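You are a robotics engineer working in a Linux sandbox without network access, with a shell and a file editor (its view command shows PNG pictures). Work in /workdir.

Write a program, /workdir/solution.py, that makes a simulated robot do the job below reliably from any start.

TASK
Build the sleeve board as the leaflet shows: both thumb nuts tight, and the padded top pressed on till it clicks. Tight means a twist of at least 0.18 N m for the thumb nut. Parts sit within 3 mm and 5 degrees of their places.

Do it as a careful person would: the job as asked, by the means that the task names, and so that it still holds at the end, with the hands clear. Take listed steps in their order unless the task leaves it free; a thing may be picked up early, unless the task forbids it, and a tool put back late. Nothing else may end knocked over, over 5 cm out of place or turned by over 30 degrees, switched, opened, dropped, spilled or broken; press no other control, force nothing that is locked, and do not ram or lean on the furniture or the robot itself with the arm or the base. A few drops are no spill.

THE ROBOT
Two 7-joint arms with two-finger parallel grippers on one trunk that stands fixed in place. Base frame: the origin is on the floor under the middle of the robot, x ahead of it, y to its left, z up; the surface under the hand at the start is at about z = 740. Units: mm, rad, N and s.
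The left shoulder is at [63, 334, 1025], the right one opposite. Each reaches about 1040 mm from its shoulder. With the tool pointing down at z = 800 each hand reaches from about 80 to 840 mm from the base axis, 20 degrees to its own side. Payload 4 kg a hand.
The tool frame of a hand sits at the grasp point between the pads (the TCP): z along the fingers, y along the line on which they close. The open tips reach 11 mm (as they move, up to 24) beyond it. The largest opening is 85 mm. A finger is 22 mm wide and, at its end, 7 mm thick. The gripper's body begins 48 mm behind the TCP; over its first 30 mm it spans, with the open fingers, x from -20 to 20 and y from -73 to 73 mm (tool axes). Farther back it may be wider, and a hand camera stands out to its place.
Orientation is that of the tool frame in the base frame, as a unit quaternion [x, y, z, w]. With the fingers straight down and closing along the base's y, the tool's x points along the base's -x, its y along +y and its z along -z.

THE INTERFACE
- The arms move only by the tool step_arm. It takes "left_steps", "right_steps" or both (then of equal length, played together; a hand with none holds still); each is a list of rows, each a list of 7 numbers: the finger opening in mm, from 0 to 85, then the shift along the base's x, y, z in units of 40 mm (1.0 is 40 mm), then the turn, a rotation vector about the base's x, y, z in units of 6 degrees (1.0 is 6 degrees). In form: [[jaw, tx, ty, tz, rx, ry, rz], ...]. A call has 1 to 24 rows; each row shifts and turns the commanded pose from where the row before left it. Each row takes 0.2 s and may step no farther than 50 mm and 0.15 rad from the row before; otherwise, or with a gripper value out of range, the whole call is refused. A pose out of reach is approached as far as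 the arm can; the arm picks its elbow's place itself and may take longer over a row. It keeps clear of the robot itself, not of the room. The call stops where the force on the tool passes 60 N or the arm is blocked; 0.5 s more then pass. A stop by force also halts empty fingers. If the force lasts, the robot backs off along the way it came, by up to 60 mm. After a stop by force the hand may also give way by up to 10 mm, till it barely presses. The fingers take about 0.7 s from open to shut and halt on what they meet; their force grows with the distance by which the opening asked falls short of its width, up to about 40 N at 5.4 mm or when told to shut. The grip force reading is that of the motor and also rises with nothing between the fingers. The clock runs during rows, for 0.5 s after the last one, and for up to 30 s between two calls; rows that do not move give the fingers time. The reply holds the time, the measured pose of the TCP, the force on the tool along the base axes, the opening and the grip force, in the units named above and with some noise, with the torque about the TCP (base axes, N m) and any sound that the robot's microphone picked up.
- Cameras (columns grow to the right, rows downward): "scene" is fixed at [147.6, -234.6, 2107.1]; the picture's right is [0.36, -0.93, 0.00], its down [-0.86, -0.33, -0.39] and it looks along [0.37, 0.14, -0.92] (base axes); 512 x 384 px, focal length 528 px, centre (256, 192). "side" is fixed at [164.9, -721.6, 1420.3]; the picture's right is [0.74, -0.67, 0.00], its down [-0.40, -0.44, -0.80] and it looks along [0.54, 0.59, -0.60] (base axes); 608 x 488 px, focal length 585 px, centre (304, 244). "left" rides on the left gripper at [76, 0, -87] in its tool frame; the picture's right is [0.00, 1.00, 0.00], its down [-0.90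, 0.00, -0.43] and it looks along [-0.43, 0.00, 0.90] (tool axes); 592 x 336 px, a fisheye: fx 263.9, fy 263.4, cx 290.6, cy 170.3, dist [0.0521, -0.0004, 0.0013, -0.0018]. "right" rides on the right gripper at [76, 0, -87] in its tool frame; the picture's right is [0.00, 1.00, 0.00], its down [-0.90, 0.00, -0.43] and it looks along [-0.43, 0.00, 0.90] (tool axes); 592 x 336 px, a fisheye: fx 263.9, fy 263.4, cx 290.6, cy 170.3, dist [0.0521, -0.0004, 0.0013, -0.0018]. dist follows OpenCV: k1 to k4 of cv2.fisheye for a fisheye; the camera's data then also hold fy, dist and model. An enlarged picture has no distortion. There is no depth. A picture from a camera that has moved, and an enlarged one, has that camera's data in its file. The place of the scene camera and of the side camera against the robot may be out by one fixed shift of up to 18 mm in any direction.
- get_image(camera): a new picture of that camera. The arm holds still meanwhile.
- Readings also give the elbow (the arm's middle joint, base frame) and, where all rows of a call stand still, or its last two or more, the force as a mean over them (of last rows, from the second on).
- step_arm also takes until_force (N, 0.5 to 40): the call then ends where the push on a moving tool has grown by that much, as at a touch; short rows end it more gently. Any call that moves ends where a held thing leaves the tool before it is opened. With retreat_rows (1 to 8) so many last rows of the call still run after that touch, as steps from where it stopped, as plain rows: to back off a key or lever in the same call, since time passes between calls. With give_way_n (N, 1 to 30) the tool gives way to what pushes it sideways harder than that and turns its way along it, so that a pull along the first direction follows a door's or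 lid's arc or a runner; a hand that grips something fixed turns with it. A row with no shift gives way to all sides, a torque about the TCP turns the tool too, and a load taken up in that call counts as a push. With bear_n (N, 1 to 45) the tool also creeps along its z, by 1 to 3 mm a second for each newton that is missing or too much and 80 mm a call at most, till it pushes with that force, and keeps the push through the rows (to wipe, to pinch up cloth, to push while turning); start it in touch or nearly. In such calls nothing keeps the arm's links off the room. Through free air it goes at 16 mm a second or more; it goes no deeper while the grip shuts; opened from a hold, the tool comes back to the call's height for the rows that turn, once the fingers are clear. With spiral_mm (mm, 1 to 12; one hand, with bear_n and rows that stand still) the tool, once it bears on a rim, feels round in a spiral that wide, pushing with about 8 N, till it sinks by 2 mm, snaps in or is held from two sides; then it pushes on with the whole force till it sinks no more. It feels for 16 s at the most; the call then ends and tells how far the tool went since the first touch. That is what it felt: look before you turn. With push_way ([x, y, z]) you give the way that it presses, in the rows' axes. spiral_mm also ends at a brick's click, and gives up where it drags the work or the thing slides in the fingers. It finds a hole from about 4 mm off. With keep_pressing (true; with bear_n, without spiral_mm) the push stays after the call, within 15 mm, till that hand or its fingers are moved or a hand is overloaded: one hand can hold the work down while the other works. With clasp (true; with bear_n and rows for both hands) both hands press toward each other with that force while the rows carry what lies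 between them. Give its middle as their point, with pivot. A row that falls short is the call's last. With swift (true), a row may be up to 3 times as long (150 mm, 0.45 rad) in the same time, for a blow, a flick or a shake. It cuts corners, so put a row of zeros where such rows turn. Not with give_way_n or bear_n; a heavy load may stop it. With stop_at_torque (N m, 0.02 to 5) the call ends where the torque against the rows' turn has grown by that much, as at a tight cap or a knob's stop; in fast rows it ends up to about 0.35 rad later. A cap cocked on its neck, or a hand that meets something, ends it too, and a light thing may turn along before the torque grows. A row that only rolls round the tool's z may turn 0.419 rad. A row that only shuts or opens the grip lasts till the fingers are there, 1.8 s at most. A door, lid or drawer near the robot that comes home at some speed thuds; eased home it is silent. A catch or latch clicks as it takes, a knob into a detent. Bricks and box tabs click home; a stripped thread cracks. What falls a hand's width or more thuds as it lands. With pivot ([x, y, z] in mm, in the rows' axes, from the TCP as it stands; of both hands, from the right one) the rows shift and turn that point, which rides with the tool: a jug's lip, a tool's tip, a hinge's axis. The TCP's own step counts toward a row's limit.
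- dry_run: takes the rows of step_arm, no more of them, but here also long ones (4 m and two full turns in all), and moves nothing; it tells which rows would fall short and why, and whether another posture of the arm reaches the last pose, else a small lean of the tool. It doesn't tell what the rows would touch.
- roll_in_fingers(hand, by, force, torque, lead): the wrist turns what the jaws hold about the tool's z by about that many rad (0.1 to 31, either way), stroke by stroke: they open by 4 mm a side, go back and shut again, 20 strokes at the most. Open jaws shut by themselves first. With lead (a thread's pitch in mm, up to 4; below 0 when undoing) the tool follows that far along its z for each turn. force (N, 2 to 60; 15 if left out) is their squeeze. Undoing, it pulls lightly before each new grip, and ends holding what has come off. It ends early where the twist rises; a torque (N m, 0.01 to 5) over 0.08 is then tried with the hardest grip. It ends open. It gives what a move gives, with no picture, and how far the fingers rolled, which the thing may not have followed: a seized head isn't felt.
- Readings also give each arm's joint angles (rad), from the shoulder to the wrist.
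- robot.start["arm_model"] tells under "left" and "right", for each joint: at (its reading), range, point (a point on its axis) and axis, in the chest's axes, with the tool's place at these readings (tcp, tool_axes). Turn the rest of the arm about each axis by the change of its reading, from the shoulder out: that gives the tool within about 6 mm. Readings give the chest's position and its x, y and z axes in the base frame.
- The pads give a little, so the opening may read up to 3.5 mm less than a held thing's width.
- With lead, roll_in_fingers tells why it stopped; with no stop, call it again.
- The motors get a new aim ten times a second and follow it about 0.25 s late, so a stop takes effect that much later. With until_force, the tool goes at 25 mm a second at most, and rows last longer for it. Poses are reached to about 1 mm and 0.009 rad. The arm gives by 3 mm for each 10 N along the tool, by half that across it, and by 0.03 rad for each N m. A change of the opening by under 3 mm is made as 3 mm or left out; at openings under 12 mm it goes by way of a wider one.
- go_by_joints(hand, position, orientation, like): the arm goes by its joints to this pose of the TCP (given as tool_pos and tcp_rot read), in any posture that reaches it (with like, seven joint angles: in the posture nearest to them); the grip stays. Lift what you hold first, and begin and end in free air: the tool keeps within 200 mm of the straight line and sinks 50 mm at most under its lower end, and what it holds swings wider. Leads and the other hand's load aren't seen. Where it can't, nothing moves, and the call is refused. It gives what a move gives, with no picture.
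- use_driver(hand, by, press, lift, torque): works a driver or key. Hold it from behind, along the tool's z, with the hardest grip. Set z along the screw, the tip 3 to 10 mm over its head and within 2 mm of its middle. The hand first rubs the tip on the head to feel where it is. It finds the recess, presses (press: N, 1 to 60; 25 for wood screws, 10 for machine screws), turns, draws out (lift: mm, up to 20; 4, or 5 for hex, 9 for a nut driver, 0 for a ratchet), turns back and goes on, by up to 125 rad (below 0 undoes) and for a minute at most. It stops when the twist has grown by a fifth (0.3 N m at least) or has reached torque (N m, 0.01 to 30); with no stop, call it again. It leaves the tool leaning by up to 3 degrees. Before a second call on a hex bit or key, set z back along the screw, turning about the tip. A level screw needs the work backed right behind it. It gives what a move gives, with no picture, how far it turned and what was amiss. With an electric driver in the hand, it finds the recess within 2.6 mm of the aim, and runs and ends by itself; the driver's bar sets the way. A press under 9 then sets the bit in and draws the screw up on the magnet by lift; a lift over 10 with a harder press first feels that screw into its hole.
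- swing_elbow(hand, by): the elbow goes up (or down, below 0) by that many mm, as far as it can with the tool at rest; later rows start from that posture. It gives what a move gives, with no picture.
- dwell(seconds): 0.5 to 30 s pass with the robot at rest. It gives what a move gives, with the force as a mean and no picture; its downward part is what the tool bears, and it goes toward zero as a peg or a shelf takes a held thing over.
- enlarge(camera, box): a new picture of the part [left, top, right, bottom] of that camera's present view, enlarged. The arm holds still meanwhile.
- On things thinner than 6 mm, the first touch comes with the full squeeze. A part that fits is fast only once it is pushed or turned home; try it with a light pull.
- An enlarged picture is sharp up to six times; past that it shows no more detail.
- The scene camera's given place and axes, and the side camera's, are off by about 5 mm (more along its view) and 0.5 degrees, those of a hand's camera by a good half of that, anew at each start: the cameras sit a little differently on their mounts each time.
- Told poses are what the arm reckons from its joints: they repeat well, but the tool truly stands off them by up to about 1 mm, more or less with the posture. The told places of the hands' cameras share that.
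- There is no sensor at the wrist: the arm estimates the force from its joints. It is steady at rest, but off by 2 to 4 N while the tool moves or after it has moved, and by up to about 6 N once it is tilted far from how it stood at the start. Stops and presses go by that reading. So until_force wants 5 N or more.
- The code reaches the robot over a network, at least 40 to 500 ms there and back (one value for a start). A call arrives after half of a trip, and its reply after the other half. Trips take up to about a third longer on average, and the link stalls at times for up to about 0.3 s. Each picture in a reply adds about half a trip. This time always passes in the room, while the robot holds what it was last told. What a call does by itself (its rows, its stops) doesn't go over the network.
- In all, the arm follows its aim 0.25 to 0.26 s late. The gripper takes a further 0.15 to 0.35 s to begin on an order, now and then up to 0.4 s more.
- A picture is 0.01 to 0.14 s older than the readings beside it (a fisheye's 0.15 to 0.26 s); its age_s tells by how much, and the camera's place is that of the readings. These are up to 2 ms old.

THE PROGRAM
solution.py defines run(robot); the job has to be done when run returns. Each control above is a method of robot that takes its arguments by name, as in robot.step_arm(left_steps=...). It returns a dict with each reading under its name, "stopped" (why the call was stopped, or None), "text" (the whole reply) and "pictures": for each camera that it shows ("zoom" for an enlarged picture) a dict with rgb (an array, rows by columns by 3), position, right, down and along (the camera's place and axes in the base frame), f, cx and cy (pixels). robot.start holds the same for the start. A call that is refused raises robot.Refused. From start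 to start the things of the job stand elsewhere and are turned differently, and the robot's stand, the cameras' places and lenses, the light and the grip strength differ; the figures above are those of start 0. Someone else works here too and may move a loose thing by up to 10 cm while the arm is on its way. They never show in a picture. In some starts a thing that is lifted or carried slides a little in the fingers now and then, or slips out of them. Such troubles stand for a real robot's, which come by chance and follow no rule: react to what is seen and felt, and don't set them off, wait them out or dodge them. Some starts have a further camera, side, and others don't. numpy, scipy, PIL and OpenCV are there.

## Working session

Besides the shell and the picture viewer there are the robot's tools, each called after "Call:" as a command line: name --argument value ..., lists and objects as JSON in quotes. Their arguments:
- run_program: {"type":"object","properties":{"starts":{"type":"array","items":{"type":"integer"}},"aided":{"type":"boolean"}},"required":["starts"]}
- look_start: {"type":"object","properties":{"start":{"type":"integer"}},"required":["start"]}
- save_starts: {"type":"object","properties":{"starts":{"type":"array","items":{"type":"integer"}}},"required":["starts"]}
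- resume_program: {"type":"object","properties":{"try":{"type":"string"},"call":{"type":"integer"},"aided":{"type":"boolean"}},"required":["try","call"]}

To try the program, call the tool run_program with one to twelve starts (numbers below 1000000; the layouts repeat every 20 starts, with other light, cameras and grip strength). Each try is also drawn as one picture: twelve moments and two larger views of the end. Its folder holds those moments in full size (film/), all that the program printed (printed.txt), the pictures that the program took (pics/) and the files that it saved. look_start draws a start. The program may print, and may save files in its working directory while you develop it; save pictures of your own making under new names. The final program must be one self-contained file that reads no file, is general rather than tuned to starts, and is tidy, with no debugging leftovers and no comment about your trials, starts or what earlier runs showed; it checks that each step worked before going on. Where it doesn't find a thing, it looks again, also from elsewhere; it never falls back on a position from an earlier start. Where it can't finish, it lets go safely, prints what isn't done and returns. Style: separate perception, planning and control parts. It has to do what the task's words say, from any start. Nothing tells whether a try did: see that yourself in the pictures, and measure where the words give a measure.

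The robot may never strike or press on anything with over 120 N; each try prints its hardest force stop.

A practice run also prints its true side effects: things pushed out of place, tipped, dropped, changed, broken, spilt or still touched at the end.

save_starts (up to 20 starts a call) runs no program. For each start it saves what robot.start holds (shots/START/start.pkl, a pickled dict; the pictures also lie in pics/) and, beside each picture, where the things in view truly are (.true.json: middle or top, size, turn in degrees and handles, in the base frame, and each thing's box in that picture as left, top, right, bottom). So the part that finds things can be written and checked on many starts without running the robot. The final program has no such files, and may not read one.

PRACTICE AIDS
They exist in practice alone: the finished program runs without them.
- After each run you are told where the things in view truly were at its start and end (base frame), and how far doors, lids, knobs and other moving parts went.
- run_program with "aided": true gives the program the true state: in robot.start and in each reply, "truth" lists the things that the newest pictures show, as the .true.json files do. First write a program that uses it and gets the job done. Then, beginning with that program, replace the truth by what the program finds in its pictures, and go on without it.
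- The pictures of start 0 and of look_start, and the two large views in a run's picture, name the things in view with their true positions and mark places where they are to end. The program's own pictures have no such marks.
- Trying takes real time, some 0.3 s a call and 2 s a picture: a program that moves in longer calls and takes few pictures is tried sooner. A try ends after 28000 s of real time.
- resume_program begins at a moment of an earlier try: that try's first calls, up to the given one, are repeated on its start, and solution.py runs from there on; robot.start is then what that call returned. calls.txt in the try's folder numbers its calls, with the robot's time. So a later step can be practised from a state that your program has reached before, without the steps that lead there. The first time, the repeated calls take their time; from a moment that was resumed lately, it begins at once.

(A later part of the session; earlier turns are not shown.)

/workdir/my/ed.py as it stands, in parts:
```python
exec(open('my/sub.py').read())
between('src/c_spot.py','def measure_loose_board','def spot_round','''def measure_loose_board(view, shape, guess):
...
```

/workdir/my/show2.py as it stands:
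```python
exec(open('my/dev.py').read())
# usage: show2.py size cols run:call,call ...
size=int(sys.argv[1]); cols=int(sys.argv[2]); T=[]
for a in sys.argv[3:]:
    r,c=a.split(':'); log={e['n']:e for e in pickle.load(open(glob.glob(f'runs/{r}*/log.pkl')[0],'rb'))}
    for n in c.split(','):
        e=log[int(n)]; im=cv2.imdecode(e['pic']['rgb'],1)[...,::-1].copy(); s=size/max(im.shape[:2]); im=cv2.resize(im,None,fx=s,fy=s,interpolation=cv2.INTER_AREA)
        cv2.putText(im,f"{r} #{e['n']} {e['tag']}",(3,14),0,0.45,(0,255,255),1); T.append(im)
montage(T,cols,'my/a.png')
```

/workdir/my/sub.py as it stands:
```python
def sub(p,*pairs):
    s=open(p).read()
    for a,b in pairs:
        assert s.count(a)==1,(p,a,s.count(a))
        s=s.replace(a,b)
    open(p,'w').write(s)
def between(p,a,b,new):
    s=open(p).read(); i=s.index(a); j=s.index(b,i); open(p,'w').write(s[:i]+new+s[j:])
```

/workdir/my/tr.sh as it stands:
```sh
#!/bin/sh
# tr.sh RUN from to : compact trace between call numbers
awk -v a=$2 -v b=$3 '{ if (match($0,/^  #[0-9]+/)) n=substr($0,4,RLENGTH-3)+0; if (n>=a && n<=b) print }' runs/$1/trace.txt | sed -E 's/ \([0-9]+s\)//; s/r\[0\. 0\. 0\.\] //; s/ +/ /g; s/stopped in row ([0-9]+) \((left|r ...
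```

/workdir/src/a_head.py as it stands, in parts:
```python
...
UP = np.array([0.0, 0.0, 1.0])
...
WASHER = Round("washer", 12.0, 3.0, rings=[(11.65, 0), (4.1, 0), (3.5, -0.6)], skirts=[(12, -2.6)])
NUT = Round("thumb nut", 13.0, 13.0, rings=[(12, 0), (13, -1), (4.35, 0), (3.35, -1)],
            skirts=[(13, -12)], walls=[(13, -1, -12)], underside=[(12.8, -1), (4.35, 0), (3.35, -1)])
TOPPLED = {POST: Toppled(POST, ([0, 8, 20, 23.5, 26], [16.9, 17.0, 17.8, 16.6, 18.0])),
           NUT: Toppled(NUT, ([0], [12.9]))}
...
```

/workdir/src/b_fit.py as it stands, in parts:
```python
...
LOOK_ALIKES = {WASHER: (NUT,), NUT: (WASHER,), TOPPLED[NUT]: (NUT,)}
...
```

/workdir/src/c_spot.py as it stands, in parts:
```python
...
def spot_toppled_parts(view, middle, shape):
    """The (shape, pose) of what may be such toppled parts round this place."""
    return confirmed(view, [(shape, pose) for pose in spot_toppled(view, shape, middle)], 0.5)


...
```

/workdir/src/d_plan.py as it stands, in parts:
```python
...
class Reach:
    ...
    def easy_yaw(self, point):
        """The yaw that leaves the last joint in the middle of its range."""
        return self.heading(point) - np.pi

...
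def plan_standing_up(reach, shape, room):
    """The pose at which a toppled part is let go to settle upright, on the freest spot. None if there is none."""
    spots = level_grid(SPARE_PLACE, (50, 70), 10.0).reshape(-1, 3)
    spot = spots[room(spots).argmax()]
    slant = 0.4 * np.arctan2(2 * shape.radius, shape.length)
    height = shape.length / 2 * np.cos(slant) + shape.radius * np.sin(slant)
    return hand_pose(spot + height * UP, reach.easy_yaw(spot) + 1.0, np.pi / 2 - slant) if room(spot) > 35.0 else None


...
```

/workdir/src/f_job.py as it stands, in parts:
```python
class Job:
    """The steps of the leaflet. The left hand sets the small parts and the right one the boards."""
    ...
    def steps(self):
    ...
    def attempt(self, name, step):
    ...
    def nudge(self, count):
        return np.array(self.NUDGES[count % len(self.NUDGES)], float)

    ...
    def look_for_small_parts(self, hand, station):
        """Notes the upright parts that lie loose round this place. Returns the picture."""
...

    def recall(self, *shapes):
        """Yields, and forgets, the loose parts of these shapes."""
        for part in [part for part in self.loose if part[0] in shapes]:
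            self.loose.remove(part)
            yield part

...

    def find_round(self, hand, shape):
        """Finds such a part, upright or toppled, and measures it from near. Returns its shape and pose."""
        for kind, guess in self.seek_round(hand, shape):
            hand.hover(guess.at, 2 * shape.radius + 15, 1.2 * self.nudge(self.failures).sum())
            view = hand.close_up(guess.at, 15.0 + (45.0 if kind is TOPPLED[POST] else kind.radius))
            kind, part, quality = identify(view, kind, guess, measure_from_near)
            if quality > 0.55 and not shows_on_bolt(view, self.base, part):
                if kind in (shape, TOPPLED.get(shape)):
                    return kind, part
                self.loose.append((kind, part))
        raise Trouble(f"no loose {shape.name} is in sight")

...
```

```bash
cd /workdir && python3 my/show2.py 440 4 016_start2111:93,122 016_start2105:221,225,229,254,258 2>&1 | tail -3; grep -E "^  #(230|231|232|235|236) " runs/016_start2105/trace.txt | cut -c1-420; for r in 016_start2102 016_start2114; do my/tr.sh $r 0 999 260 | grep -E "stand_up<|plan_stand"; done
```

```text
  #230 482.9 (7s) stand_up<fit_round step l  [406.5, 343.2, 828.7] F[1.5, -0.1, -2.8] Tz0.53 w34.8 j-3.06 {'heard': 'thud'} 
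  #231 483.8 (1s) stand_up<fit_round step l  [404.9, 341.5, 828.3] F[2.2, -0.2, -3.2] Tz0.59 w34.8 j-3.04  
  #232 485.0 (1s) stand_up<fit_round step l until=7.0 [405.4, 342.1, 827.7] F[1.1, 0.9, -3.2] Tz0.55 w34.4 j-3.01  stopped in row 3 (left hand): TOUCH
  #235 489.6 (1s) stand_up<fit_round step l  [393.4, 389.0, 930.5] F[1.2, 0.2, -1.6] Tz0.33 w49.6 j-2.90 {'left hand out of reach, approached as far as the arm can': 'row 4 (row 4: joint 4 at its end (1 is at the shoulder); short by 13.0 mm and 0.07 rad)'} 
  #236 498.8 (6s) stand_up<fit_round go_b l posit=[350.0, 560.0, 1000.0] orien=[0.9442692685486095, 0.32917403979456505, 0.0, 0.0] like=[-0.67, 0.2, 0.0, 1.85, 0.0, 1.1, 0.0] [349.9, 560.2, 999.4] F[0.5, -1.1, -0.8] Tz-0.02 w49.6 j0.03  
 #73 pic left stand_up<fit_round
 = plan_standing_up ['post~'] [380. 350. 780.11] r[ 80.54 47.31 -96.42]
 #74 154.3 stand_up<fit_round l [376.7,342.4,827.6] F[-0.6,-0.9,1.2] w35.5 j-3.01 
 #75 155.1 stand_up<fit_round l [376.6,343.5,828.1] F[-1.6,-1.3,0.5] w35.5 j-3.00 
 #76 157.6 stand_up<fit_round l until=7.0 [376.9,342.8,798.4] F[0.8,-0.6,2.9] w35.5 j-2.81  TOUCH
 #77 158.9 stand_up<fit_round l [376.8,342.9,798.4] F[0.2,-0.3,2.1] w51.1 j-2.81 
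 #78 160.7 stand_up<fit_round l [376.5,343.8,911.4] F[0.0,0.0,-1.9] w51.1 j-2.60 
 #79 162.3 stand_up<fit_round l [372.5,377.8,925.5] F[-0.7,-0.6,1.6] w51.1 j-2.93 {'left hand out of reach,approached as far as the arm can': 'row 3 (row 3: joint 4 at its end (1 is at the shoulder); short by 8.0 mm and 0.052 rad)'} 
 #80 171.7 stand_up<fit_round go_b l posit=[350.0,560.0,1000.0] orien=[0.9443309670946213,0.32899699783757513,0.0,0.0] like=[-0.67,0.2,0.0,1.85,0.0,1.1,0.0] [350.1,560.2,999.7] F[1.6,0.8,-0.2] w51.1 j0.02 
 #91 pic left stand_up<fit_round
 = plan_standing_up ['post~'] [380. 340. 780.11] r[ 81.66 46.28 -97.76]
 #92 198.3 stand_up<fit_round l [376.6,334.3,827.5] F[1.3,0.5,-0.4] w34.7 j-3.06 
 #93 199.2 stand_up<fit_round l [376.7,334.9,827.2] F[0.8,-0.2,-0.5] w34.7 j-3.05 
 #94 201.4 stand_up<fit_round l until=7.0 [376.7,335.4,803.6] F[2.2,-1.1,0.5] w34.7 j-2.94  TOUCH
 #95 202.7 stand_up<fit_round l [376.6,335.4,803.6] F[1.8,-1.0,0.1] w50.1 j-2.94 
 #96 204.6 stand_up<fit_round l [376.7,335.0,911.2] F[-0.2,-0.3,-1.6] w50.1 j-2.62 
 #97 211.0 stand_up<fit_round l [350.1,559.3,1000.0] F[1.1,0.2,1.0] w50.1 j0.09 
 #142 pic left stand_up<fit_round
 = plan_standing_up ['post~'] [380. 340. 780.11] r[ 81.66 46.28 -97.76]
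 #143 308.1 stand_up<fit_round l [376.0,332.4,825.0] F[-0.2,1.2,-0.1] w35.6 j-3.01 
 #144 309.0 stand_up<fit_round l [375.6,333.8,825.1] F[-0.3,0.4,-0.6] w35.6 j-2.99 
 #145 311.5 stand_up<fit_round l until=7.0 [376.0,333.1,797.2] F[1.5,0.4,2.2] w35.6 j-2.81  TOUCH
 #146 312.8 stand_up<fit_round l [376.0,333.1,797.2] F[1.1,0.5,1.7] w50.4 j-2.81 
 #147 314.7 stand_up<fit_round l [375.5,333.9,911.2] F[1.3,-0.3,-0.6] w50.4 j-2.55 
 #148 316.5 stand_up<fit_round l [371.3,369.3,924.7] F[1.6,-0.2,-2.0] w50.4 j-3.00 {'left hand out of reach,approached as far as the arm can': 'row 3 (row 3: joint 4 at its end (1 is at the shoulder); short by 8.0 mm and 0.052 rad)'} 
 #149 326.0 stand_up<fit_round go_b l posit=[350.0,560.0,1000.0] orien=[0.9443081230110831,0.3290625606405035,0.0,0.0] like=[-0.67,0.2,0.0,1.85,0.0,1.1,0.0] [349.9,560.4,1000.4] F[-0.3,-0.5,-1.1] w50.4 j0.01 
```

View /workdir/my/a.png

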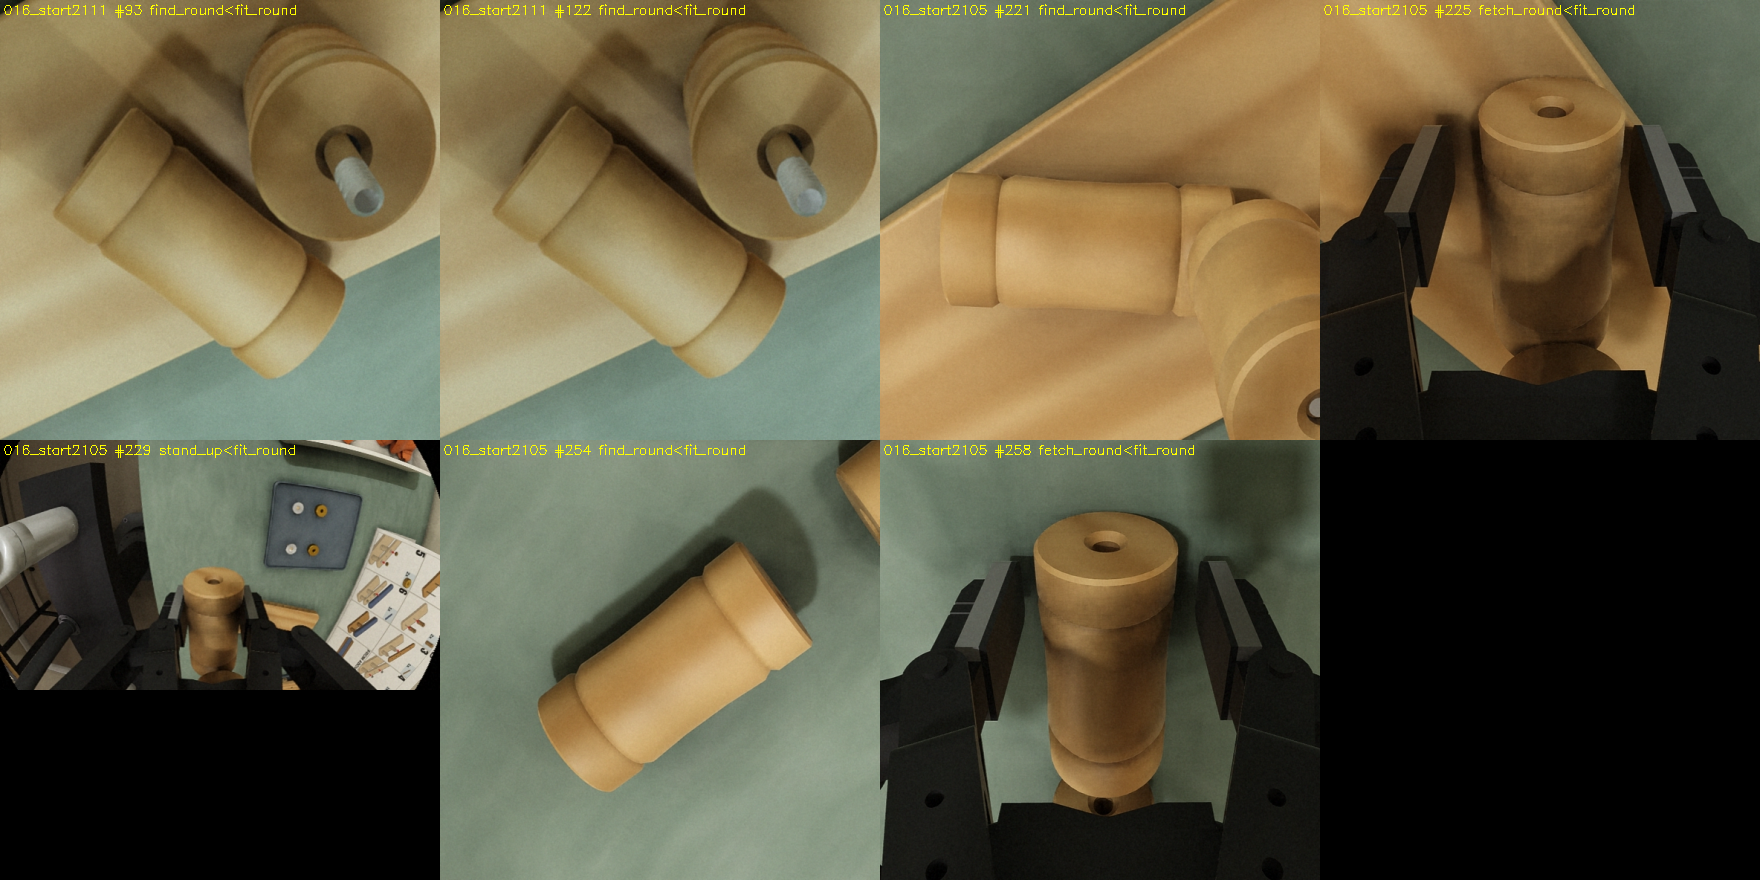

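```bash
cd /workdir && python3 - <<'E'
exec(open('my/sub.py').read())
between('src/f_job.py','    def recall(','    def find_round','''    def recall(self, *shapes, besides=()):
        """Yields, and forgets, the loose parts of these shapes, but for those in the places of `besides`."""
        for part in [part for part in self.loose if part[0] in shapes]:
            if all(np.linalg.norm(part[1].at - other.at) > 15 for _, other in besides):
                self.loose.remove(part)
                yield part

    def seek_round(self, hand, shape):
        """Yields (shape, pose) guesses at such a part. One that has slipped out comes first, as it may be in the way."""
        if hand.lost_at is None:
            yield from self.recall(shape)
        for station in [hand.lost_at] * (hand.lost_at is not None) + list(self.STATIONS):
            station, known = station[:2] + 90.0 * self.nudge(self.failures), self.loose
            view = self.look_for_small_parts(hand, station)
            yield from self.recall(shape, besides=known)
            if shape in TOPPLED:
                yield from spot_toppled_parts(view, station, TOPPLED[shape])
            yield from self.recall(shape)
        yield from self.recall(*LOOK_ALIKES.get(shape, ()))

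''')
sub('src/d_plan.py',("reach.easy_yaw(spot) + 1.0","reach.easy_yaw(spot) + 0.9"))
E
cat > my/x_small.py <<'E'
_DROPS = {(WASHER, 0): ["lift"], (WASHER, 1): ["carry"], (NUT, 0): ["carry"], (NUT, 1): ["lift", "carry"]}
_KEEP = lambda name: "tighten" not in name and "top" not in name
def _build(job):
    for name, step in job.steps():
        job.failures = job.offers = job.misgrips = 0
        while not job.attempt(name, step):
            job.failures += 1
            if job.failures == 6:
                print("GAVE UP", name); break
    return []
Job.build = _build
E
my/build.sh my/x_rec.py my/x_small.py
```

```text
(no output)
```

Call:
run_program --starts '[2101,2103,2108,2110,2116,2117]' --aided true

```text
start 2101: the program ran to its end; ended at 727 s after 336 calls; force stops 0; side effects: none; picture: runs/017_start2101/film.png
truly, at the start (base frame, mm): sleeve board base middle [580.0, -24.0, 803.0], turned -63.0 degrees; sleeve board arm middle [753.0, -346.0, 767.0], turned 175.0 degrees; wooden post middle [772.0, 324.0, 783.0], turned -87.0 degrees; washer middle [655.0, 318.0, 755.0], turned -87.0 degrees; wooden post middle [776.0, 234.0, 783.0], turned -87.0 degrees; washer middle [659.0, 228.0, 755.0], turned -87.0 degrees; thumb nut middle [710.0, 321.0, 752.0], turned -87.0 degrees; thumb nut middle [714.0, 231.0, 752.0], turned -87.0 degrees; padded top middle [745.0, -439.0, 768.0], turned 175.0 degrees; sleeve board parts tray middle [712.0, 276.0, 747.0], turned -87.0 degrees; sleeve board tray middle [747.0, -392.0, 750.0], turned -95.0 degrees
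truly, at the end (base frame, mm): sleeve board base middle [523.0, -7.0, 803.0], turned -66.0 degrees; sleeve board arm middle [522.0, -5.0, 842.0], turned -65.0 degrees; wooden post middle [577.0, -125.0, 797.0], turned -124.0 degrees; washer middle [529.0, -21.0, 850.0], turned -118.0 degrees; wooden post middle [529.0, -21.0, 797.0], turned -116.0 degrees; washer middle [577.0, -126.0, 850.0], turned -93.0 degrees; thumb nut middle [576.0, -126.0, 864.0], turned -109.0 degrees; thumb nut middle [529.0, -21.0, 864.0], turned -105.0 degrees; padded top middle [745.0, -439.0, 768.0], turned 175.0 degrees; small orange t-shirt middle [690.0, 544.0, 775.0], its own corners (two of the hem, then the upper outer ends) [[607.0, 531.0, 747.0], [675.0, 548.0, 745.0], [732.0, 438.0, 745.0], [634.0, 619.0, 745.0]], the middle of its top edge [766.0, 515.0, 749.0], 20% lying open
drop washer lift
the washer on the middle bolt: FORCED DROP
drop washer carry
the washer on the outer bolt: FORCED DROP
drop thumb nut carry
the nut on the middle bolt: FORCED DROP
drop thumb nut lift
the nut on the outer bolt: FORCED DROP
drop thumb nut carry
the nut on the outer bolt: FORCED DROP
The sleeve board is built.
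real 760 {'step_arm': 603, 'get_image': 13, 'enlarge': 72}

start 2103: the program ran to its end; ended at 1118 s after 444 calls; force stops 0; side effects: none; picture: runs/017_start2103/film.png
truly, at the start (base frame, mm): sleeve board base middle [585.0, -83.0, 803.0], turned -169.0 degrees; sleeve board arm middle [749.0, -298.0, 767.0], turned 176.0 degrees; wooden post middle [744.0, 350.0, 783.0], turned -80.0 degrees; washer middle [629.0, 329.0, 755.0], turned -80.0 degrees; wooden post middle [760.0, 261.0, 783.0], turned -80.0 degrees; washer middle [645.0, 240.0, 755.0], turned -80.0 degrees; thumb nut middle [683.0, 339.0, 752.0], turned -80.0 degrees; thumb nut middle [699.0, 250.0, 752.0], turned -80.0 degrees; padded top middle [743.0, -392.0, 768.0], turned 176.0 degrees; sleeve board parts tray middle [691.0, 294.0, 747.0], turned -80.0 degrees; sleeve board tray middle [744.0, -345.0, 750.0], turned -94.0 degrees
truly, at the end (base frame, mm): sleeve board base middle [585.0, -83.0, 803.0], turned -169.0 degrees; sleeve board arm middle [588.0, -82.0, 842.0], turned -169.0 degrees; wooden post middle [458.0, -106.0, 797.0], turned -129.0 degrees; washer middle [457.0, -107.0, 850.0], turned -158.0 degrees; wooden post middle [571.0, -86.0, 797.0], turned -114.0 degrees; washer middle [571.0, -86.0, 850.0], turned -115.0 degrees; thumb nut middle [570.0, -85.0, 864.0], turned -107.0 degrees; thumb nut middle [457.0, -107.0, 864.0], turned 97.0 degrees; padded top middle [743.0, -392.0, 768.0], turned 176.0 degrees; small orange t-shirt middle [684.0, 592.0, 775.0], its own corners (two of the hem, then the upper outer ends) [[601.0, 578.0, 747.0], [670.0, 595.0, 745.0], [727.0, 486.0, 745.0], [628.0, 667.0, 745.0]], the middle of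 its top edge [760.0, 563.0, 749.0], 20% lying open
the post on the middle bolt: the post slipped out of the fingers
drop washer lift
the washer on the middle bolt: FORCED DROP
the washer on the middle bolt: it sat badly in the fingers
drop washer carry
the washer on the outer bolt: FORCED DROP
drop thumb nut carry
the nut on the middle bolt: FORCED DROP
the nut on the outer bolt: the thumb nut has been moved
drop thumb nut lift
the nut on the outer bolt: FORCED DROP
drop thumb nut carry
the nut on the outer bolt: FORCED DROP
the nut on the outer bolt: no loose thumb nut is in sight
The sleeve board is built.
real 1148 {'step_arm': 843, 'get_image': 17, 'enlarge': 121, 'go_by_joints': 4}

start 2108: the program ran to its end; ended at 955 s after 447 calls; force stops 0; side effects: none; picture: runs/017_start2108/film.png
truly, at the start (base frame, mm): sleeve board base middle [644.0, -27.0, 803.0], turned 89.0 degrees; sleeve board arm middle [729.0, -306.0, 767.0], turned -178.0 degrees; wooden post middle [727.0, 363.0, 783.0], turned -87.0 degrees; washer middle [610.0, 358.0, 755.0], turned -87.0 degrees; wooden post middle [731.0, 273.0, 783.0], turned -87.0 degrees; washer middle [614.0, 268.0, 755.0], turned -87.0 degrees; thumb nut middle [665.0, 360.0, 752.0], turned -87.0 degrees; thumb nut middle [669.0, 270.0, 752.0], turned -87.0 degrees; padded top middle [732.0, -400.0, 768.0], turned -178.0 degrees; sleeve board parts tray middle [667.0, 315.0, 747.0], turned -87.0 degrees; small orange t-shirt middle [649.0, 579.0, 775.0], its own corners (two of the hem, then the upper outer ends) [[566.0, 561.0, 747.0], [634.0, 581.0, 745.0], [697.0, 476.0, 745.0], [589.0, 651.0, 745.0]], the middle of its top edge [726.0, 554.0, 749.0], 20% lying open
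truly, at the end (base frame, mm): sleeve board base middle [643.0, -26.0, 803.0], turned 90.0 degrees; sleeve board arm middle [643.0, -27.0, 842.0], turned 89.0 degrees; wooden post middle [644.0, 104.0, 797.0], turned -111.0 degrees; washer middle [644.0, 186.0, 741.0], turned -80.0 degrees; wooden post middle [644.0, -11.0, 797.0], turned -102.0 degrees; washer middle [643.0, -11.0, 850.0], turned -106.0 degrees; thumb nut middle [644.0, 104.0, 864.0], turned 155.0 degrees; thumb nut middle [643.0, -11.0, 864.0], turned -96.0 degrees; padded top middle [732.0, -400.0, 768.0], turned -178.0 degrees; small orange t-shirt middle [649.0, 579.0, 775.0], its own corners (two of the hem, then the upper outer ends) [[566.0, 561.0, 747.0], [634.0, 581.0, 745.0], [697.0, 476.0, 745.0], [589.0, 651.0, 745.0]], the middle of its top edge [726.0, 554.0, 749.0], 20% lying open
the post on the middle bolt: the post slipped out of the fingers
drop washer lift
the washer on the middle bolt: FORCED DROP
the washer on the middle bolt: it sat badly in the fingers
drop washer carry
the washer on the outer bolt: FORCED DROP
the washer on the outer bolt: the fingers did not shut on the washer
the washer on the outer bolt: the fingers did not shut on the washer
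the washer on the outer bolt: the fingers did not shut on the washer
the washer on the outer bolt: the fingers did not shut on the washer
the washer on the outer bolt: the fingers did not shut on the washer
GAVE UP the washer on the outer bolt
drop thumb nut carry
the nut on the middle bolt: FORCED DROP
drop thumb nut lift
the nut on the outer bolt: FORCED DROP
drop thumb nut carry
the nut on the outer bolt: FORCED DROP
The sleeve board is built.
real 970 {'step_arm': 753, 'get_image': 16, 'enlarge': 82, 'go_by_joints': 2}

start 2110: the program ran to its end; ended at 682 s after 353 calls; force stops 0; side effects: none; picture: runs/017_start2110/film.png
truly, at the start (base frame, mm): sleeve board base middle [568.0, 35.0, 803.0], turned -18.0 degrees; sleeve board arm middle [662.0, -306.0, 767.0], turned 179.0 degrees; wooden post middle [706.0, 361.0, 783.0], turned -103.0 degrees; washer middle [592.0, 387.0, 755.0], turned -103.0 degrees; wooden post middle [685.0, 273.0, 783.0], turned -103.0 degrees; washer middle [571.0, 300.0, 755.0], turned -103.0 degrees; thumb nut middle [645.0, 375.0, 752.0], turned -103.0 degrees; thumb nut middle [625.0, 287.0, 752.0], turned -103.0 degrees; padded top middle [660.0, -400.0, 768.0], turned 179.0 degrees; sleeve board parts tray middle [635.0, 331.0, 747.0], turned -103.0 degrees; small orange t-shirt middle [664.0, 602.0, 775.0], its own corners (two of the hem, then the upper outer ends) [[580.0, 595.0, 747.0], [649.0, 607.0, 745.0], [699.0, 494.0, 745.0], [614.0, 681.0, 745.0]], the middle of its top edge [737.0, 568.0, 749.0], 20% lying open; ironing tub middle [746.0, 582.0, 780.0], turned -95.0 degrees
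truly, at the end (base frame, mm): sleeve board base middle [529.0, 44.0, 803.0], turned -18.0 degrees; sleeve board arm middle [527.0, 44.0, 842.0], turned -18.0 degrees; wooden post middle [653.0, 4.0, 797.0], turned -134.0 degrees; washer middle [543.0, 39.0, 850.0], turned -131.0 degrees; wooden post middle [544.0, 40.0, 797.0], turned -130.0 degrees; washer middle [652.0, 4.0, 850.0], turned -158.0 degrees; thumb nut middle [653.0, 4.0, 864.0], turned 101.0 degrees; thumb nut middle [543.0, 39.0, 864.0], turned -143.0 degrees; padded top middle [660.0, -400.0, 768.0], turned 179.0 degrees; small orange t-shirt middle [664.0, 602.0, 775.0], its own corners (two of the hem, then the upper outer ends) [[580.0, 595.0, 747.0], [649.0, 607.0, 745.0], [699.0, 494.0, 745.0], [614.0, 681.0, 745.0]], the middle of its top edge [737.0, 568.0, 749.0], 20% lying open; sleeve board parts tray middle [635.0, 331.0, 747.0], turned -103.0 degrees
drop washer lift
the washer on the middle bolt: FORCED DROP
drop washer carry
the washer on the outer bolt: FORCED DROP
the nut on the middle bolt: the thumb nut has been moved
drop thumb nut carry
the nut on the middle bolt: FORCED DROP
drop thumb nut lift
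the nut on the outer bolt: FORCED DROP
drop thumb nut carry
the nut on the outer bolt: FORCED DROP
The sleeve board is built.
real 782 {'step_arm': 631, 'get_image': 11, 'enlarge': 63}

start 2116: the program ran to its end; ended at 1391 s after 591 calls; force stops 0; side effects: none; picture: runs/017_start2116/film.png
truly, at the start (base frame, mm): sleeve board base middle [631.0, -24.0, 803.0], turned 149.0 degrees; sleeve board arm middle [717.0, -363.0, 767.0], turned 174.0 degrees; wooden post middle [745.0, 271.0, 783.0], turned -88.0 degrees; washer middle [629.0, 266.0, 755.0], turned -88.0 degrees; wooden post middle [749.0, 181.0, 783.0], turned -88.0 degrees; washer middle [632.0, 176.0, 755.0], turned -88.0 degrees; thumb nut middle [684.0, 269.0, 752.0], turned -88.0 degrees; thumb nut middle [687.0, 179.0, 752.0], turned -88.0 degrees; padded top middle [708.0, -457.0, 768.0], turned 174.0 degrees; sleeve board parts tray middle [685.0, 224.0, 747.0], turned -88.0 degrees
truly, at the end (base frame, mm): sleeve board base middle [631.0, -25.0, 803.0], turned 149.0 degrees; sleeve board arm middle [633.0, -27.0, 842.0], turned 149.0 degrees; wooden post middle [519.0, 41.0, 797.0], turned -115.0 degrees; washer middle [618.0, -18.0, 850.0], turned -92.0 degrees; wooden post middle [618.0, -18.0, 797.0], turned -108.0 degrees; washer middle [541.0, 75.0, 761.0], turned -115.0 degrees; thumb nut middle [554.0, 53.0, 766.0], turned 158.0 degrees; thumb nut middle [618.0, -17.0, 864.0], turned 125.0 degrees; padded top middle [708.0, -457.0, 768.0], turned 174.0 degrees; small orange t-shirt middle [710.0, 525.0, 775.0], its own corners (two of the hem, then the upper outer ends) [[626.0, 516.0, 747.0], [695.0, 529.0, 745.0], [746.0, 417.0, 745.0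], [658.0, 603.0, 745.0]], the middle of its top edge [784.0, 492.0, 749.0], 20% lying open
drop washer lift
the washer on the middle bolt: FORCED DROP
drop washer carry
the washer on the outer bolt: FORCED DROP
the washer on the outer bolt: the left hand met something on its way down
the washer on the outer bolt: the left hand met something on its way down
the washer on the outer bolt: no loose washer is in sight
the washer on the outer bolt: the left hand met something on its way down
the washer on the outer bolt: no loose washer is in sight
GAVE UP the washer on the outer bolt
drop thumb nut carry
the nut on the middle bolt: FORCED DROP
the nut on the middle bolt: the left hand fell short
the nut on the middle bolt: the thumb nut lies out of reach
the nut on the middle bolt: the thumb nut has been moved
the nut on the middle bolt: it had toppled and was stood up again
drop thumb nut lift
the nut on the outer bolt: FORCED DROP
drop thumb nut carry
the nut on the outer bolt: FORCED DROP
the nut on the outer bolt: the left hand met something on its way down
the nut on the outer bolt: no loose thumb nut is in sight
the nut on the outer bolt: the left hand met something on its way down
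the nut on the outer bolt: no loose thumb nut is in sight
GAVE UP the nut on the outer bolt
The sleeve board is built.
real 1470 {'step_arm': 1038, 'get_image': 20, 'enlarge': 124, 'go_by_joints': 11}

start 2117: the program ran to its end; ended at 1061 s after 502 calls; force stops 0; side effects: none; picture: runs/017_start2117/film.png
truly, at the start (base frame, mm): sleeve board base middle [582.0, -16.0, 803.0], turned 11.0 degrees; sleeve board arm middle [734.0, -269.0, 767.0], turned -173.0 degrees; wooden post middle [665.0, 333.0, 783.0], turned -81.0 degrees; washer middle [550.0, 314.0, 755.0], turned -81.0 degrees; wooden post middle [680.0, 245.0, 783.0], turned -81.0 degrees; washer middle [565.0, 225.0, 755.0], turned -81.0 degrees; thumb nut middle [604.0, 323.0, 752.0], turned -81.0 degrees; thumb nut middle [619.0, 234.0, 752.0], turned -81.0 degrees; padded top middle [746.0, -362.0, 768.0], turned -173.0 degrees; sleeve board parts tray middle [611.0, 279.0, 747.0], turned -81.0 degrees; small orange t-shirt middle [589.0, 596.0, 775.0], its own corners (two of the hem, then the upper outer ends) [[508.0, 574.0, 747.0], [574.0, 598.0, 745.0], [644.0, 497.0, 745.0], [525.0, 665.0, 745.0]], the middle of its top edge [668.0, 577.0, 749.0], 20% lying open
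truly, at the end (base frame, mm): sleeve board base middle [536.0, -13.0, 803.0], turned 15.0 degrees; sleeve board arm middle [534.0, -13.0, 842.0], turned 14.0 degrees; wooden post middle [662.0, 20.0, 797.0], turned -108.0 degrees; washer middle [662.0, 20.0, 850.0], turned -24.0 degrees; wooden post middle [551.0, -9.0, 797.0], turned -110.0 degrees; washer middle [551.0, -9.0, 850.0], turned -111.0 degrees; thumb nut middle [662.0, 20.0, 864.0], turned -75.0 degrees; thumb nut middle [597.0, 159.0, 746.0], turned -88.0 degrees; padded top middle [746.0, -362.0, 768.0], turned -173.0 degrees; small orange t-shirt middle [589.0, 596.0, 775.0], its own corners (two of the hem, then the upper outer ends) [[508.0, 574.0, 747.0], [574.0, 598.0, 745.0], [644.0, 497.0, 745.0], [525.0, 665.0, 745.0]], the middle of its top edge [668.0, 577.0, 749.0], 20% lying open; ironing tub middle [674.0, 592.0, 780.0], turned -85.0 degrees
the post on the middle bolt: the post slipped out of the fingers
the post on the middle bolt: the post slipped out of the fingers
the post on the middle bolt: the post slipped out of the fingers
drop washer lift
the washer on the middle bolt: FORCED DROP
the washer on the middle bolt: the washer has been moved
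drop washer carry
the washer on the outer bolt: FORCED DROP
drop thumb nut carry
the nut on the middle bolt: FORCED DROP
the nut on the middle bolt: the left hand met something on its way down
the nut on the middle bolt: the left hand met something on its way down
the nut on the middle bolt: the left hand met something on its way down
the nut on the middle bolt: the left hand met something on its way down
the nut on the middle bolt: the thumb nut slipped out of the fingers
GAVE UP the nut on the middle bolt
drop thumb nut lift
the nut on the outer bolt: FORCED DROP
drop thumb nut carry
the nut on the outer bolt: FORCED DROP
The sleeve board is built.
real 1044 {'step_arm': 783, 'go_by_joints': 11, 'get_image': 17, 'enlarge': 89}
```

```bash
cd /workdir; for s in 2108 2103 2101 2110 2117; do echo == $s; my/tr.sh 017_start$s 100 999 200 | grep -E "identify \['wash|washer on|fetch_round<.*(TOUCH|w2[0-9]\.|w[0-9]\.|w1)|measure \['wash|held \['wash" | sed 's/fetch_round<fit_round l//' | cut -c1-130; done
```

```text
== 2108
 = identify ['washer'] (washer [608.49 357.74 755.91] 0.96)
 = measure ['washer'] ([608.01 357.94 756.41] 0.95)
 #146 291.2  [608.2,357.9,773.8] F[0.4,1.1,2.3] w24.1 j-0.23 
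the washer on the middle bolt: FORCED DROP
 = identify ['washer'] (washer [617. 350.04 753.48] r[23.08 22.64 4.08] 1.00)
 = measure ['washer'] ([616.77 350.84 752.89] r[23.08 22.64 4.08] 0.85)
 #169 342.3  [616.1,350.5,770.0] F[-0.2,0.6,3.9] w23.2 j0.44 
 = measure_held ['washer'] ([ -0.7 0.14 -15.79] r[ -0.01 -42.15 0. ] 0.83)
the washer on the middle bolt: it sat badly in the fingers
 = identify ['washer'] (washer [612.52 267.99 755.73] 0.95)
 = measure ['washer'] ([612.18 267.83 756.52] 0.95)
 #197 405.4  [613.1,268.6,771.7] F[0.4,1.2,2.4] w23.5 j-0.22 
 = measure_held ['washer'] ([ 0.33 -0.18 -14.69] r[0.07 0.79 0. ] 0.98)
 = measure_held ['washer'] ([ 0.38 -0.04 -15.08] r[0.32 0.63 0. ] 0.76)
 = identify ['washer'] (washer [616.63 349.97 753.4 ] r[21.7 25.39 -2.39] 0.95)
 = measure ['washer'] ([616.86 350.35 753.78] r[21.7 25.39 -2.39] 0.85)
 #222 456.6  [615.9,350.1,771.3] F[1.4,1.8,2.7] w23.2 j0.43 
the washer on the outer bolt: FORCED DROP
 = identify ['washer'] (washer [633.42 191.88 742.36] 0.98)
 #242 507.2  until=7.0 [636.0,198.0,764.6] F[0.7,0.3,2.0] w38.9 j-1.41  TOUCH
 = measure ['washer'] ([633.39 190.83 742.7 ] 0.93)
 #244 509.4  [636.5,198.3,768.5] F[0.1,1.1,6.7] w0.0 j-1.41 
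the washer on the outer bolt: the fingers did not shut on the washer
 = identify ['washer'] (washer [634.96 190.28 742.2 ] 0.99)
 #264 559.9  until=7.0 [632.0,196.0,764.7] F[-1.5,0.9,3.9] w38.9 j-2.22  TOUCH
 = measure ['washer'] ([635.2 189. 742.53] 0.93)
 #266 561.9  [633.1,195.9,768.5] F[-2.2,0.9,8.1] w0.0 j-2.23 
the washer on the outer bolt: the fingers did not shut on the washer
 = identify ['washer'] (washer [639.73 190.67 741.5 ] 0.90)
 = measure ['washer'] ([638.44 189.12 742.5 ] 0.94)
 #289 621.5  [644.8,197.7,768.1] F[-0.4,0.1,2.8] w0.0 j-1.25  the held thing left the tool
the washer on the outer bolt: the fingers did not shut on the washer
 = identify ['washer'] (washer [639.82 188.89 741.99] 0.98)
 #310 671.5  until=7.0 [639.0,195.3,764.7] F[-0.6,0.7,2.1] w39.2 j-2.00  TOUCH
 = measure ['washer'] ([639.65 188.11 742.68] 0.92)
 #312 673.4  [639.8,195.4,768.6] F[-0.3,0.2,7.2] w0.0 j-2.00 
the washer on the outer bolt: the fingers did not shut on the washer
 = identify ['washer'] (washer [642.14 189.06 742.19] 0.63)
 #332 731.6  until=7.0 [644.8,196.3,764.5] F[-0.7,-0.3,3.0] w38.9 j-1.68  TOUCH
 = measure ['washer'] ([641.39 187.21 742.66] 0.94)
 #334 733.7  [646.0,196.3,767.9] F[-1.1,0.4,5.7] w0.0 j-1.68 
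the washer on the outer bolt: the fingers did not shut on the washer
GAVE UP the washer on the outer bolt
 #345 756.4  [667.6,270.4,770.6] F[-0.4,1.0,2.1] w25.5 j-0.47 
 #366 799.3  [649.7,54.2,873.9] F[0.2,-1.1,2.2] w24.1 j-0.34 
 #389 839.4  [663.8,360.4,771.7] F[-0.4,0.5,2.2] w26.0 j-0.45 
 #412 888.5  [662.8,358.2,770.0] F[-1.2,-0.5,2.3] w26.0 j-0.48 
 #434 936.1  [648.7,145.0,872.8] F[-0.3,0.0,2.3] w26.0 j-1.64 
== 2103
 = identify ['washer'] (washer [628.32 327.93 756.43] 0.94)
 = measure ['washer'] ([628.16 327.74 756.74] 0.94)
 #150 342.8  [628.2,328.6,773.7] F[-1.3,-4.2,2.1] w23.2 j-0.09 
the washer on the middle bolt: FORCED DROP
 = identify ['washer'] (washer [628.05 317.67 754.75] r[35.2 7.77 -5.39] 0.91)
 = measure ['washer'] ([628.17 317.99 754.85] r[35.2 7.77 -5.39] 0.80)
 #173 403.5  [628.2,318.7,770.6] F[-1.6,-1.9,0.1] w23.6 j1.03 
 = measure_held ['washer'] ([ -0.76 0.28 -15.68] r[ -0.01 -40.61 0. ] 0.89)
the washer on the middle bolt: it sat badly in the fingers
 = identify ['washer'] (washer [644.9 239.21 756.45] 0.95)
 = measure ['washer'] ([644.58 239.39 756.91] 0.89)
 #201 476.6  [645.0,239.2,771.6] F[-0.8,-0.1,0.7] w23.2 j-0.18 
 = measure_held ['washer'] ([ 0.38 0.34 -14.16] r[-0.14 0.78 0. ] 0.93)
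 = measure_held ['washer'] ([ 0.33 0.21 -14.65] r[-0.25 0.38 0. ] 0.84)
 = identify ['washer'] (washer [627.81 317.13 754.73] r[34.67 7.77 -5.37] 0.92)
 = measure ['washer'] ([627.74 318.05 754.57] r[34.67 7.77 -5.37] 0.80)
 #226 536.9  [627.7,317.7,770.4] F[0.1,-2.6,-1.0] w23.6 j1.03 
the washer on the outer bolt: FORCED DROP
 = identify ['washer'] (washer [436.55 12.86 742.24] 0.98)
 #246 592.0  until=7.0 [436.1,13.3,762.3] F[-1.3,-3.7,1.8] w39.2 j-0.38  TOUCH
 = measure ['washer'] ([436.35 13.11 742.49] 0.82)
 #248 594.6  [436.8,12.1,764.0] F[-3.5,-2.7,4.3] w23.6 j-0.38 
 = measure_held ['washer'] ([ 0.22 0.24 -20.65] r[-0.19 0.68 0. ] 0.94)
 = measure_held ['washer'] ([ 0.39 0.22 -21.22] r[-0.21 0.77 0. ] 0.81)
 #267 631.6  [683.0,338.2,770.7] F[-3.1,-2.9,-0.2] w25.6 j-0.16 
 #290 689.7  [619.2,73.2,765.6] F[-0.4,-2.3,1.3] w24.8 j-0.27 
 #333 790.4  [691.8,305.6,771.0] F[-1.2,-2.9,-0.3] w25.2 j-0.30 
 #356 849.5  [692.6,305.3,772.7] F[-2.0,-1.2,0.9] w23.9 j-0.33 
 = identify ['washer'] (thumb nut [485.27 -52.34 754.65] 0.14)
 #431 1091.1  [493.2,-45.7,787.4] F[-2.0,-2.4,0.4] w25.6 j-2.08 
== 2101
 = identify ['washer'] (washer [655.17 318.03 757.86] 0.88)
 = measure ['washer'] ([654.88 318.28 757.6 ] 0.90)
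 #147 319.7  [656.1,317.8,774.0] F[-0.1,0.2,-1.1] w23.7 j-0.14 
the washer on the middle bolt: FORCED DROP
 = identify ['washer'] (washer [655.22 317.56 758.1 ] 0.89)
 = measure ['washer'] ([654.97 317.83 757.23] 0.94)
 #171 374.8  [655.8,317.6,775.9] F[-0.9,0.4,-0.2] w23.7 j-0.24 
 = measure_held ['washer'] ([ 0.42 0.02 -18.16] r[-0.37 0.07 0. ] 0.95)
 = measure_held ['washer'] ([ 0.57 -0.09 -18.05] r[-0.34 0.29 0. ] 0.81)
 = identify ['washer'] (washer [658.71 228.74 757.01] 0.85)
 = measure ['washer'] ([658.56 228.46 757.4 ] 0.94)
 #190 409.6  [658.6,228.4,773.9] F[-0.1,0.9,-0.9] w23.0 j-0.26 
the washer on the outer bolt: FORCED DROP
 = identify ['washer'] (washer [623.31 79.9 743.47] 0.87)
 = measure ['washer'] ([623.67 79.9 743.22] 0.92)
 #214 466.4  [624.9,80.5,763.9] F[-2.1,1.6,5.8] w23.7 j-0.29 
 = measure_held ['washer'] ([ 1.23 -0.19 -20.8 ] r[-0.31 -0.57 0. ] 0.91)
 = measure_held ['washer'] ([ 0.77 0.1 -20.16] r[-0.14 -0.15 0. ] 0.87)
 #233 500.2  [714.0,230.5,771.0] F[-1.2,-0.8,0.6] w25.6 j-0.23 
 #256 554.7  [699.9,101.9,764.3] F[0.3,0.2,-1.8] w25.3 j-0.24 
 #275 588.3  [709.8,320.1,771.4] F[-0.6,0.3,-0.4] w25.9 j-0.27 
 #298 642.6  [709.0,320.4,770.0] F[-0.8,-0.1,-0.4] w25.6 j-0.24 
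 #321 698.2  [637.8,86.8,765.1] F[-0.1,0.6,-0.1] w24.0 j-0.35 
== 2110
 = identify ['washer'] (washer [591.36 387.15 757.35] 0.90)
 = measure ['washer'] ([591.55 387.35 757.63] 0.93)
 #145 275.3  [591.3,387.2,774.1] F[1.8,0.6,1.5] w23.7 j0.05 
the washer on the middle bolt: FORCED DROP
 = identify ['washer'] (washer [591.6 385.94 757.71] 0.92)
 = measure ['washer'] ([591.09 386.03 757.57] 0.92)
 #168 323.4  [591.9,386.4,774.8] F[3.3,1.5,1.4] w23.7 j-0.07 
 = measure_held ['washer'] ([ 0.29 -0.55 -16.95] r[-0.48 0.51 -0. ] 0.90)
 = measure_held ['washer'] ([ 0.17 -0.11 -17. ] r[-0.36 0.63 0. ] 0.80)
 = identify ['washer'] (washer [571.58 299.16 757.62] 0.92)
 = measure ['washer'] ([571.06 299.7 757.64] 0.96)
 #191 364.8  [571.4,298.6,774.0] F[1.1,-0.1,3.3] w23.7 j-0.11 
the washer on the outer bolt: FORCED DROP
 = identify ['washer'] (washer [608.97 176.03 743.3 ] 0.92)
 = measure ['washer'] ([609.1 176.47 743.35] 0.92)
 #213 413.1  [609.9,174.3,763.7] F[1.3,0.5,9.3] w23.7 j-0.22 
 = measure_held ['washer'] ([ 0.93 -0.01 -19.59] r[-0.05 0.36 0. ] 0.94)
 = measure_held ['washer'] ([ 0.93 0.21 -19.58] r[-0.04 2.2 0. ] 0.76)
 #250 480.1  [645.1,374.7,771.5] F[3.4,2.4,0.7] w23.9 j-0.28 
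 #273 528.7  [699.1,307.0,772.2] F[1.5,2.1,1.5] w25.2 j-0.33 
 #292 558.1  [626.9,304.0,771.0] F[2.5,0.7,1.2] w25.5 j-0.42 
 #316 607.7  [625.8,302.0,772.4] F[2.0,1.4,1.8] w23.9 j-0.44 
 #340 661.5  [596.7,282.2,771.6] F[0.9,1.0,0.6] w26.0 j-0.61 
== 2117
 = identify ['washer'] (washer [564.32 224.9 756.24] 0.94)
 = measure ['washer'] ([563.99 224.78 755.74] 0.94)
 #222 459.3  [564.0,225.5,773.7] F[-0.1,0.1,-0.7] w23.7 j-0.27 
the washer on the middle bolt: FORCED DROP
 = identify ['washer'] (washer [548.95 222.29 753.33] r[ 4.45 -23.97 -2.79] 0.95)
 = measure ['washer'] ([553.62 226.84 752.24] r[ 4.45 -23.97 -2.79] 0.15)
the washer on the middle bolt: the washer has been moved
 = identify ['washer'] (washer [547.56 269.61 748.39] 0.92)
 #264 553.5  until=7.0 [547.4,269.7,768.9] F[0.8,-0.9,0.8] w39.3 j-0.59  TOUCH
 = measure ['washer'] ([547.3 269.9 748.06] 0.92)
 #266 555.3  [548.1,270.1,770.5] F[0.7,0.3,2.8] w23.1 j-0.59 
 = measure_held ['washer'] ([ 0.76 -0.14 -21.17] r[-0.05 0.67 0. ] 0.98)
 = measure_held ['washer'] ([ 0.8 -0.02 -21.63] r[0.02 0.68 0. ] 0.83)
 = identify ['washer'] (thumb nut [604.12 322.87 758.97] 0.95)
 = identify ['washer'] (washer [549.9 314.76 756.9 ] 0.92)
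 = measure ['washer'] ([549.27 315.06 756.3 ] 0.96)
 #287 588.2  [550.0,314.6,774.1] F[1.3,-0.2,-0.5] w23.7 j-0.58 
the washer on the outer bolt: FORCED DROP
 = identify ['washer'] (washer [630.83 105.31 743. ] 0.97)
 = measure ['washer'] ([630.67 105.2 742.89] 0.90)
 #309 638.6  [631.0,102.9,764.2] F[-0.3,-1.4,8.8] w23.9 j-2.61 
 = measure_held ['washer'] ([ -1.07 -0. -21.66] r[-0.04 -0.03 -0. ] 0.96)
 = measure_held ['washer'] ([ -0.61 0.08 -21.51] r[-0.19 0.08 0. ] 0.77)
 #328 670.5  [619.2,233.7,771.2] F[-0.2,-1.1,-0.4] w23.9 j-0.55 
 #349 717.3  until=7.0 [596.2,158.8,775.6] F[0.2,-1.1,0.2] w40.8 j-0.61  TOUCH
 #370 765.4  until=7.0 [597.5,158.1,775.4] F[-0.5,-1.0,0.5] w41.6 j-1.72  TOUCH
 #390 814.0  until=7.0 [596.7,157.6,775.1] F[0.2,-1.2,-0.9] w40.8 j0.93  TOUCH
 #410 860.7  until=7.0 [597.2,158.4,775.3] F[1.8,-1.3,-0.2] w41.1 j-1.23  TOUCH
 #431 908.5  [603.1,323.3,770.3] F[0.3,-2.5,1.2] w25.5 j0.07 
 #442 931.8  [590.8,293.0,770.9] F[0.6,-0.6,-0.2] w23.9 j-0.65 
 #466 988.3  [589.9,292.2,772.4] F[1.1,-1.6,-0.2] w25.2 j-0.25 
 #489 1039.3  [616.7,182.8,778.1] F[1.0,-1.1,0.3] w26.0 j-1.74 
```

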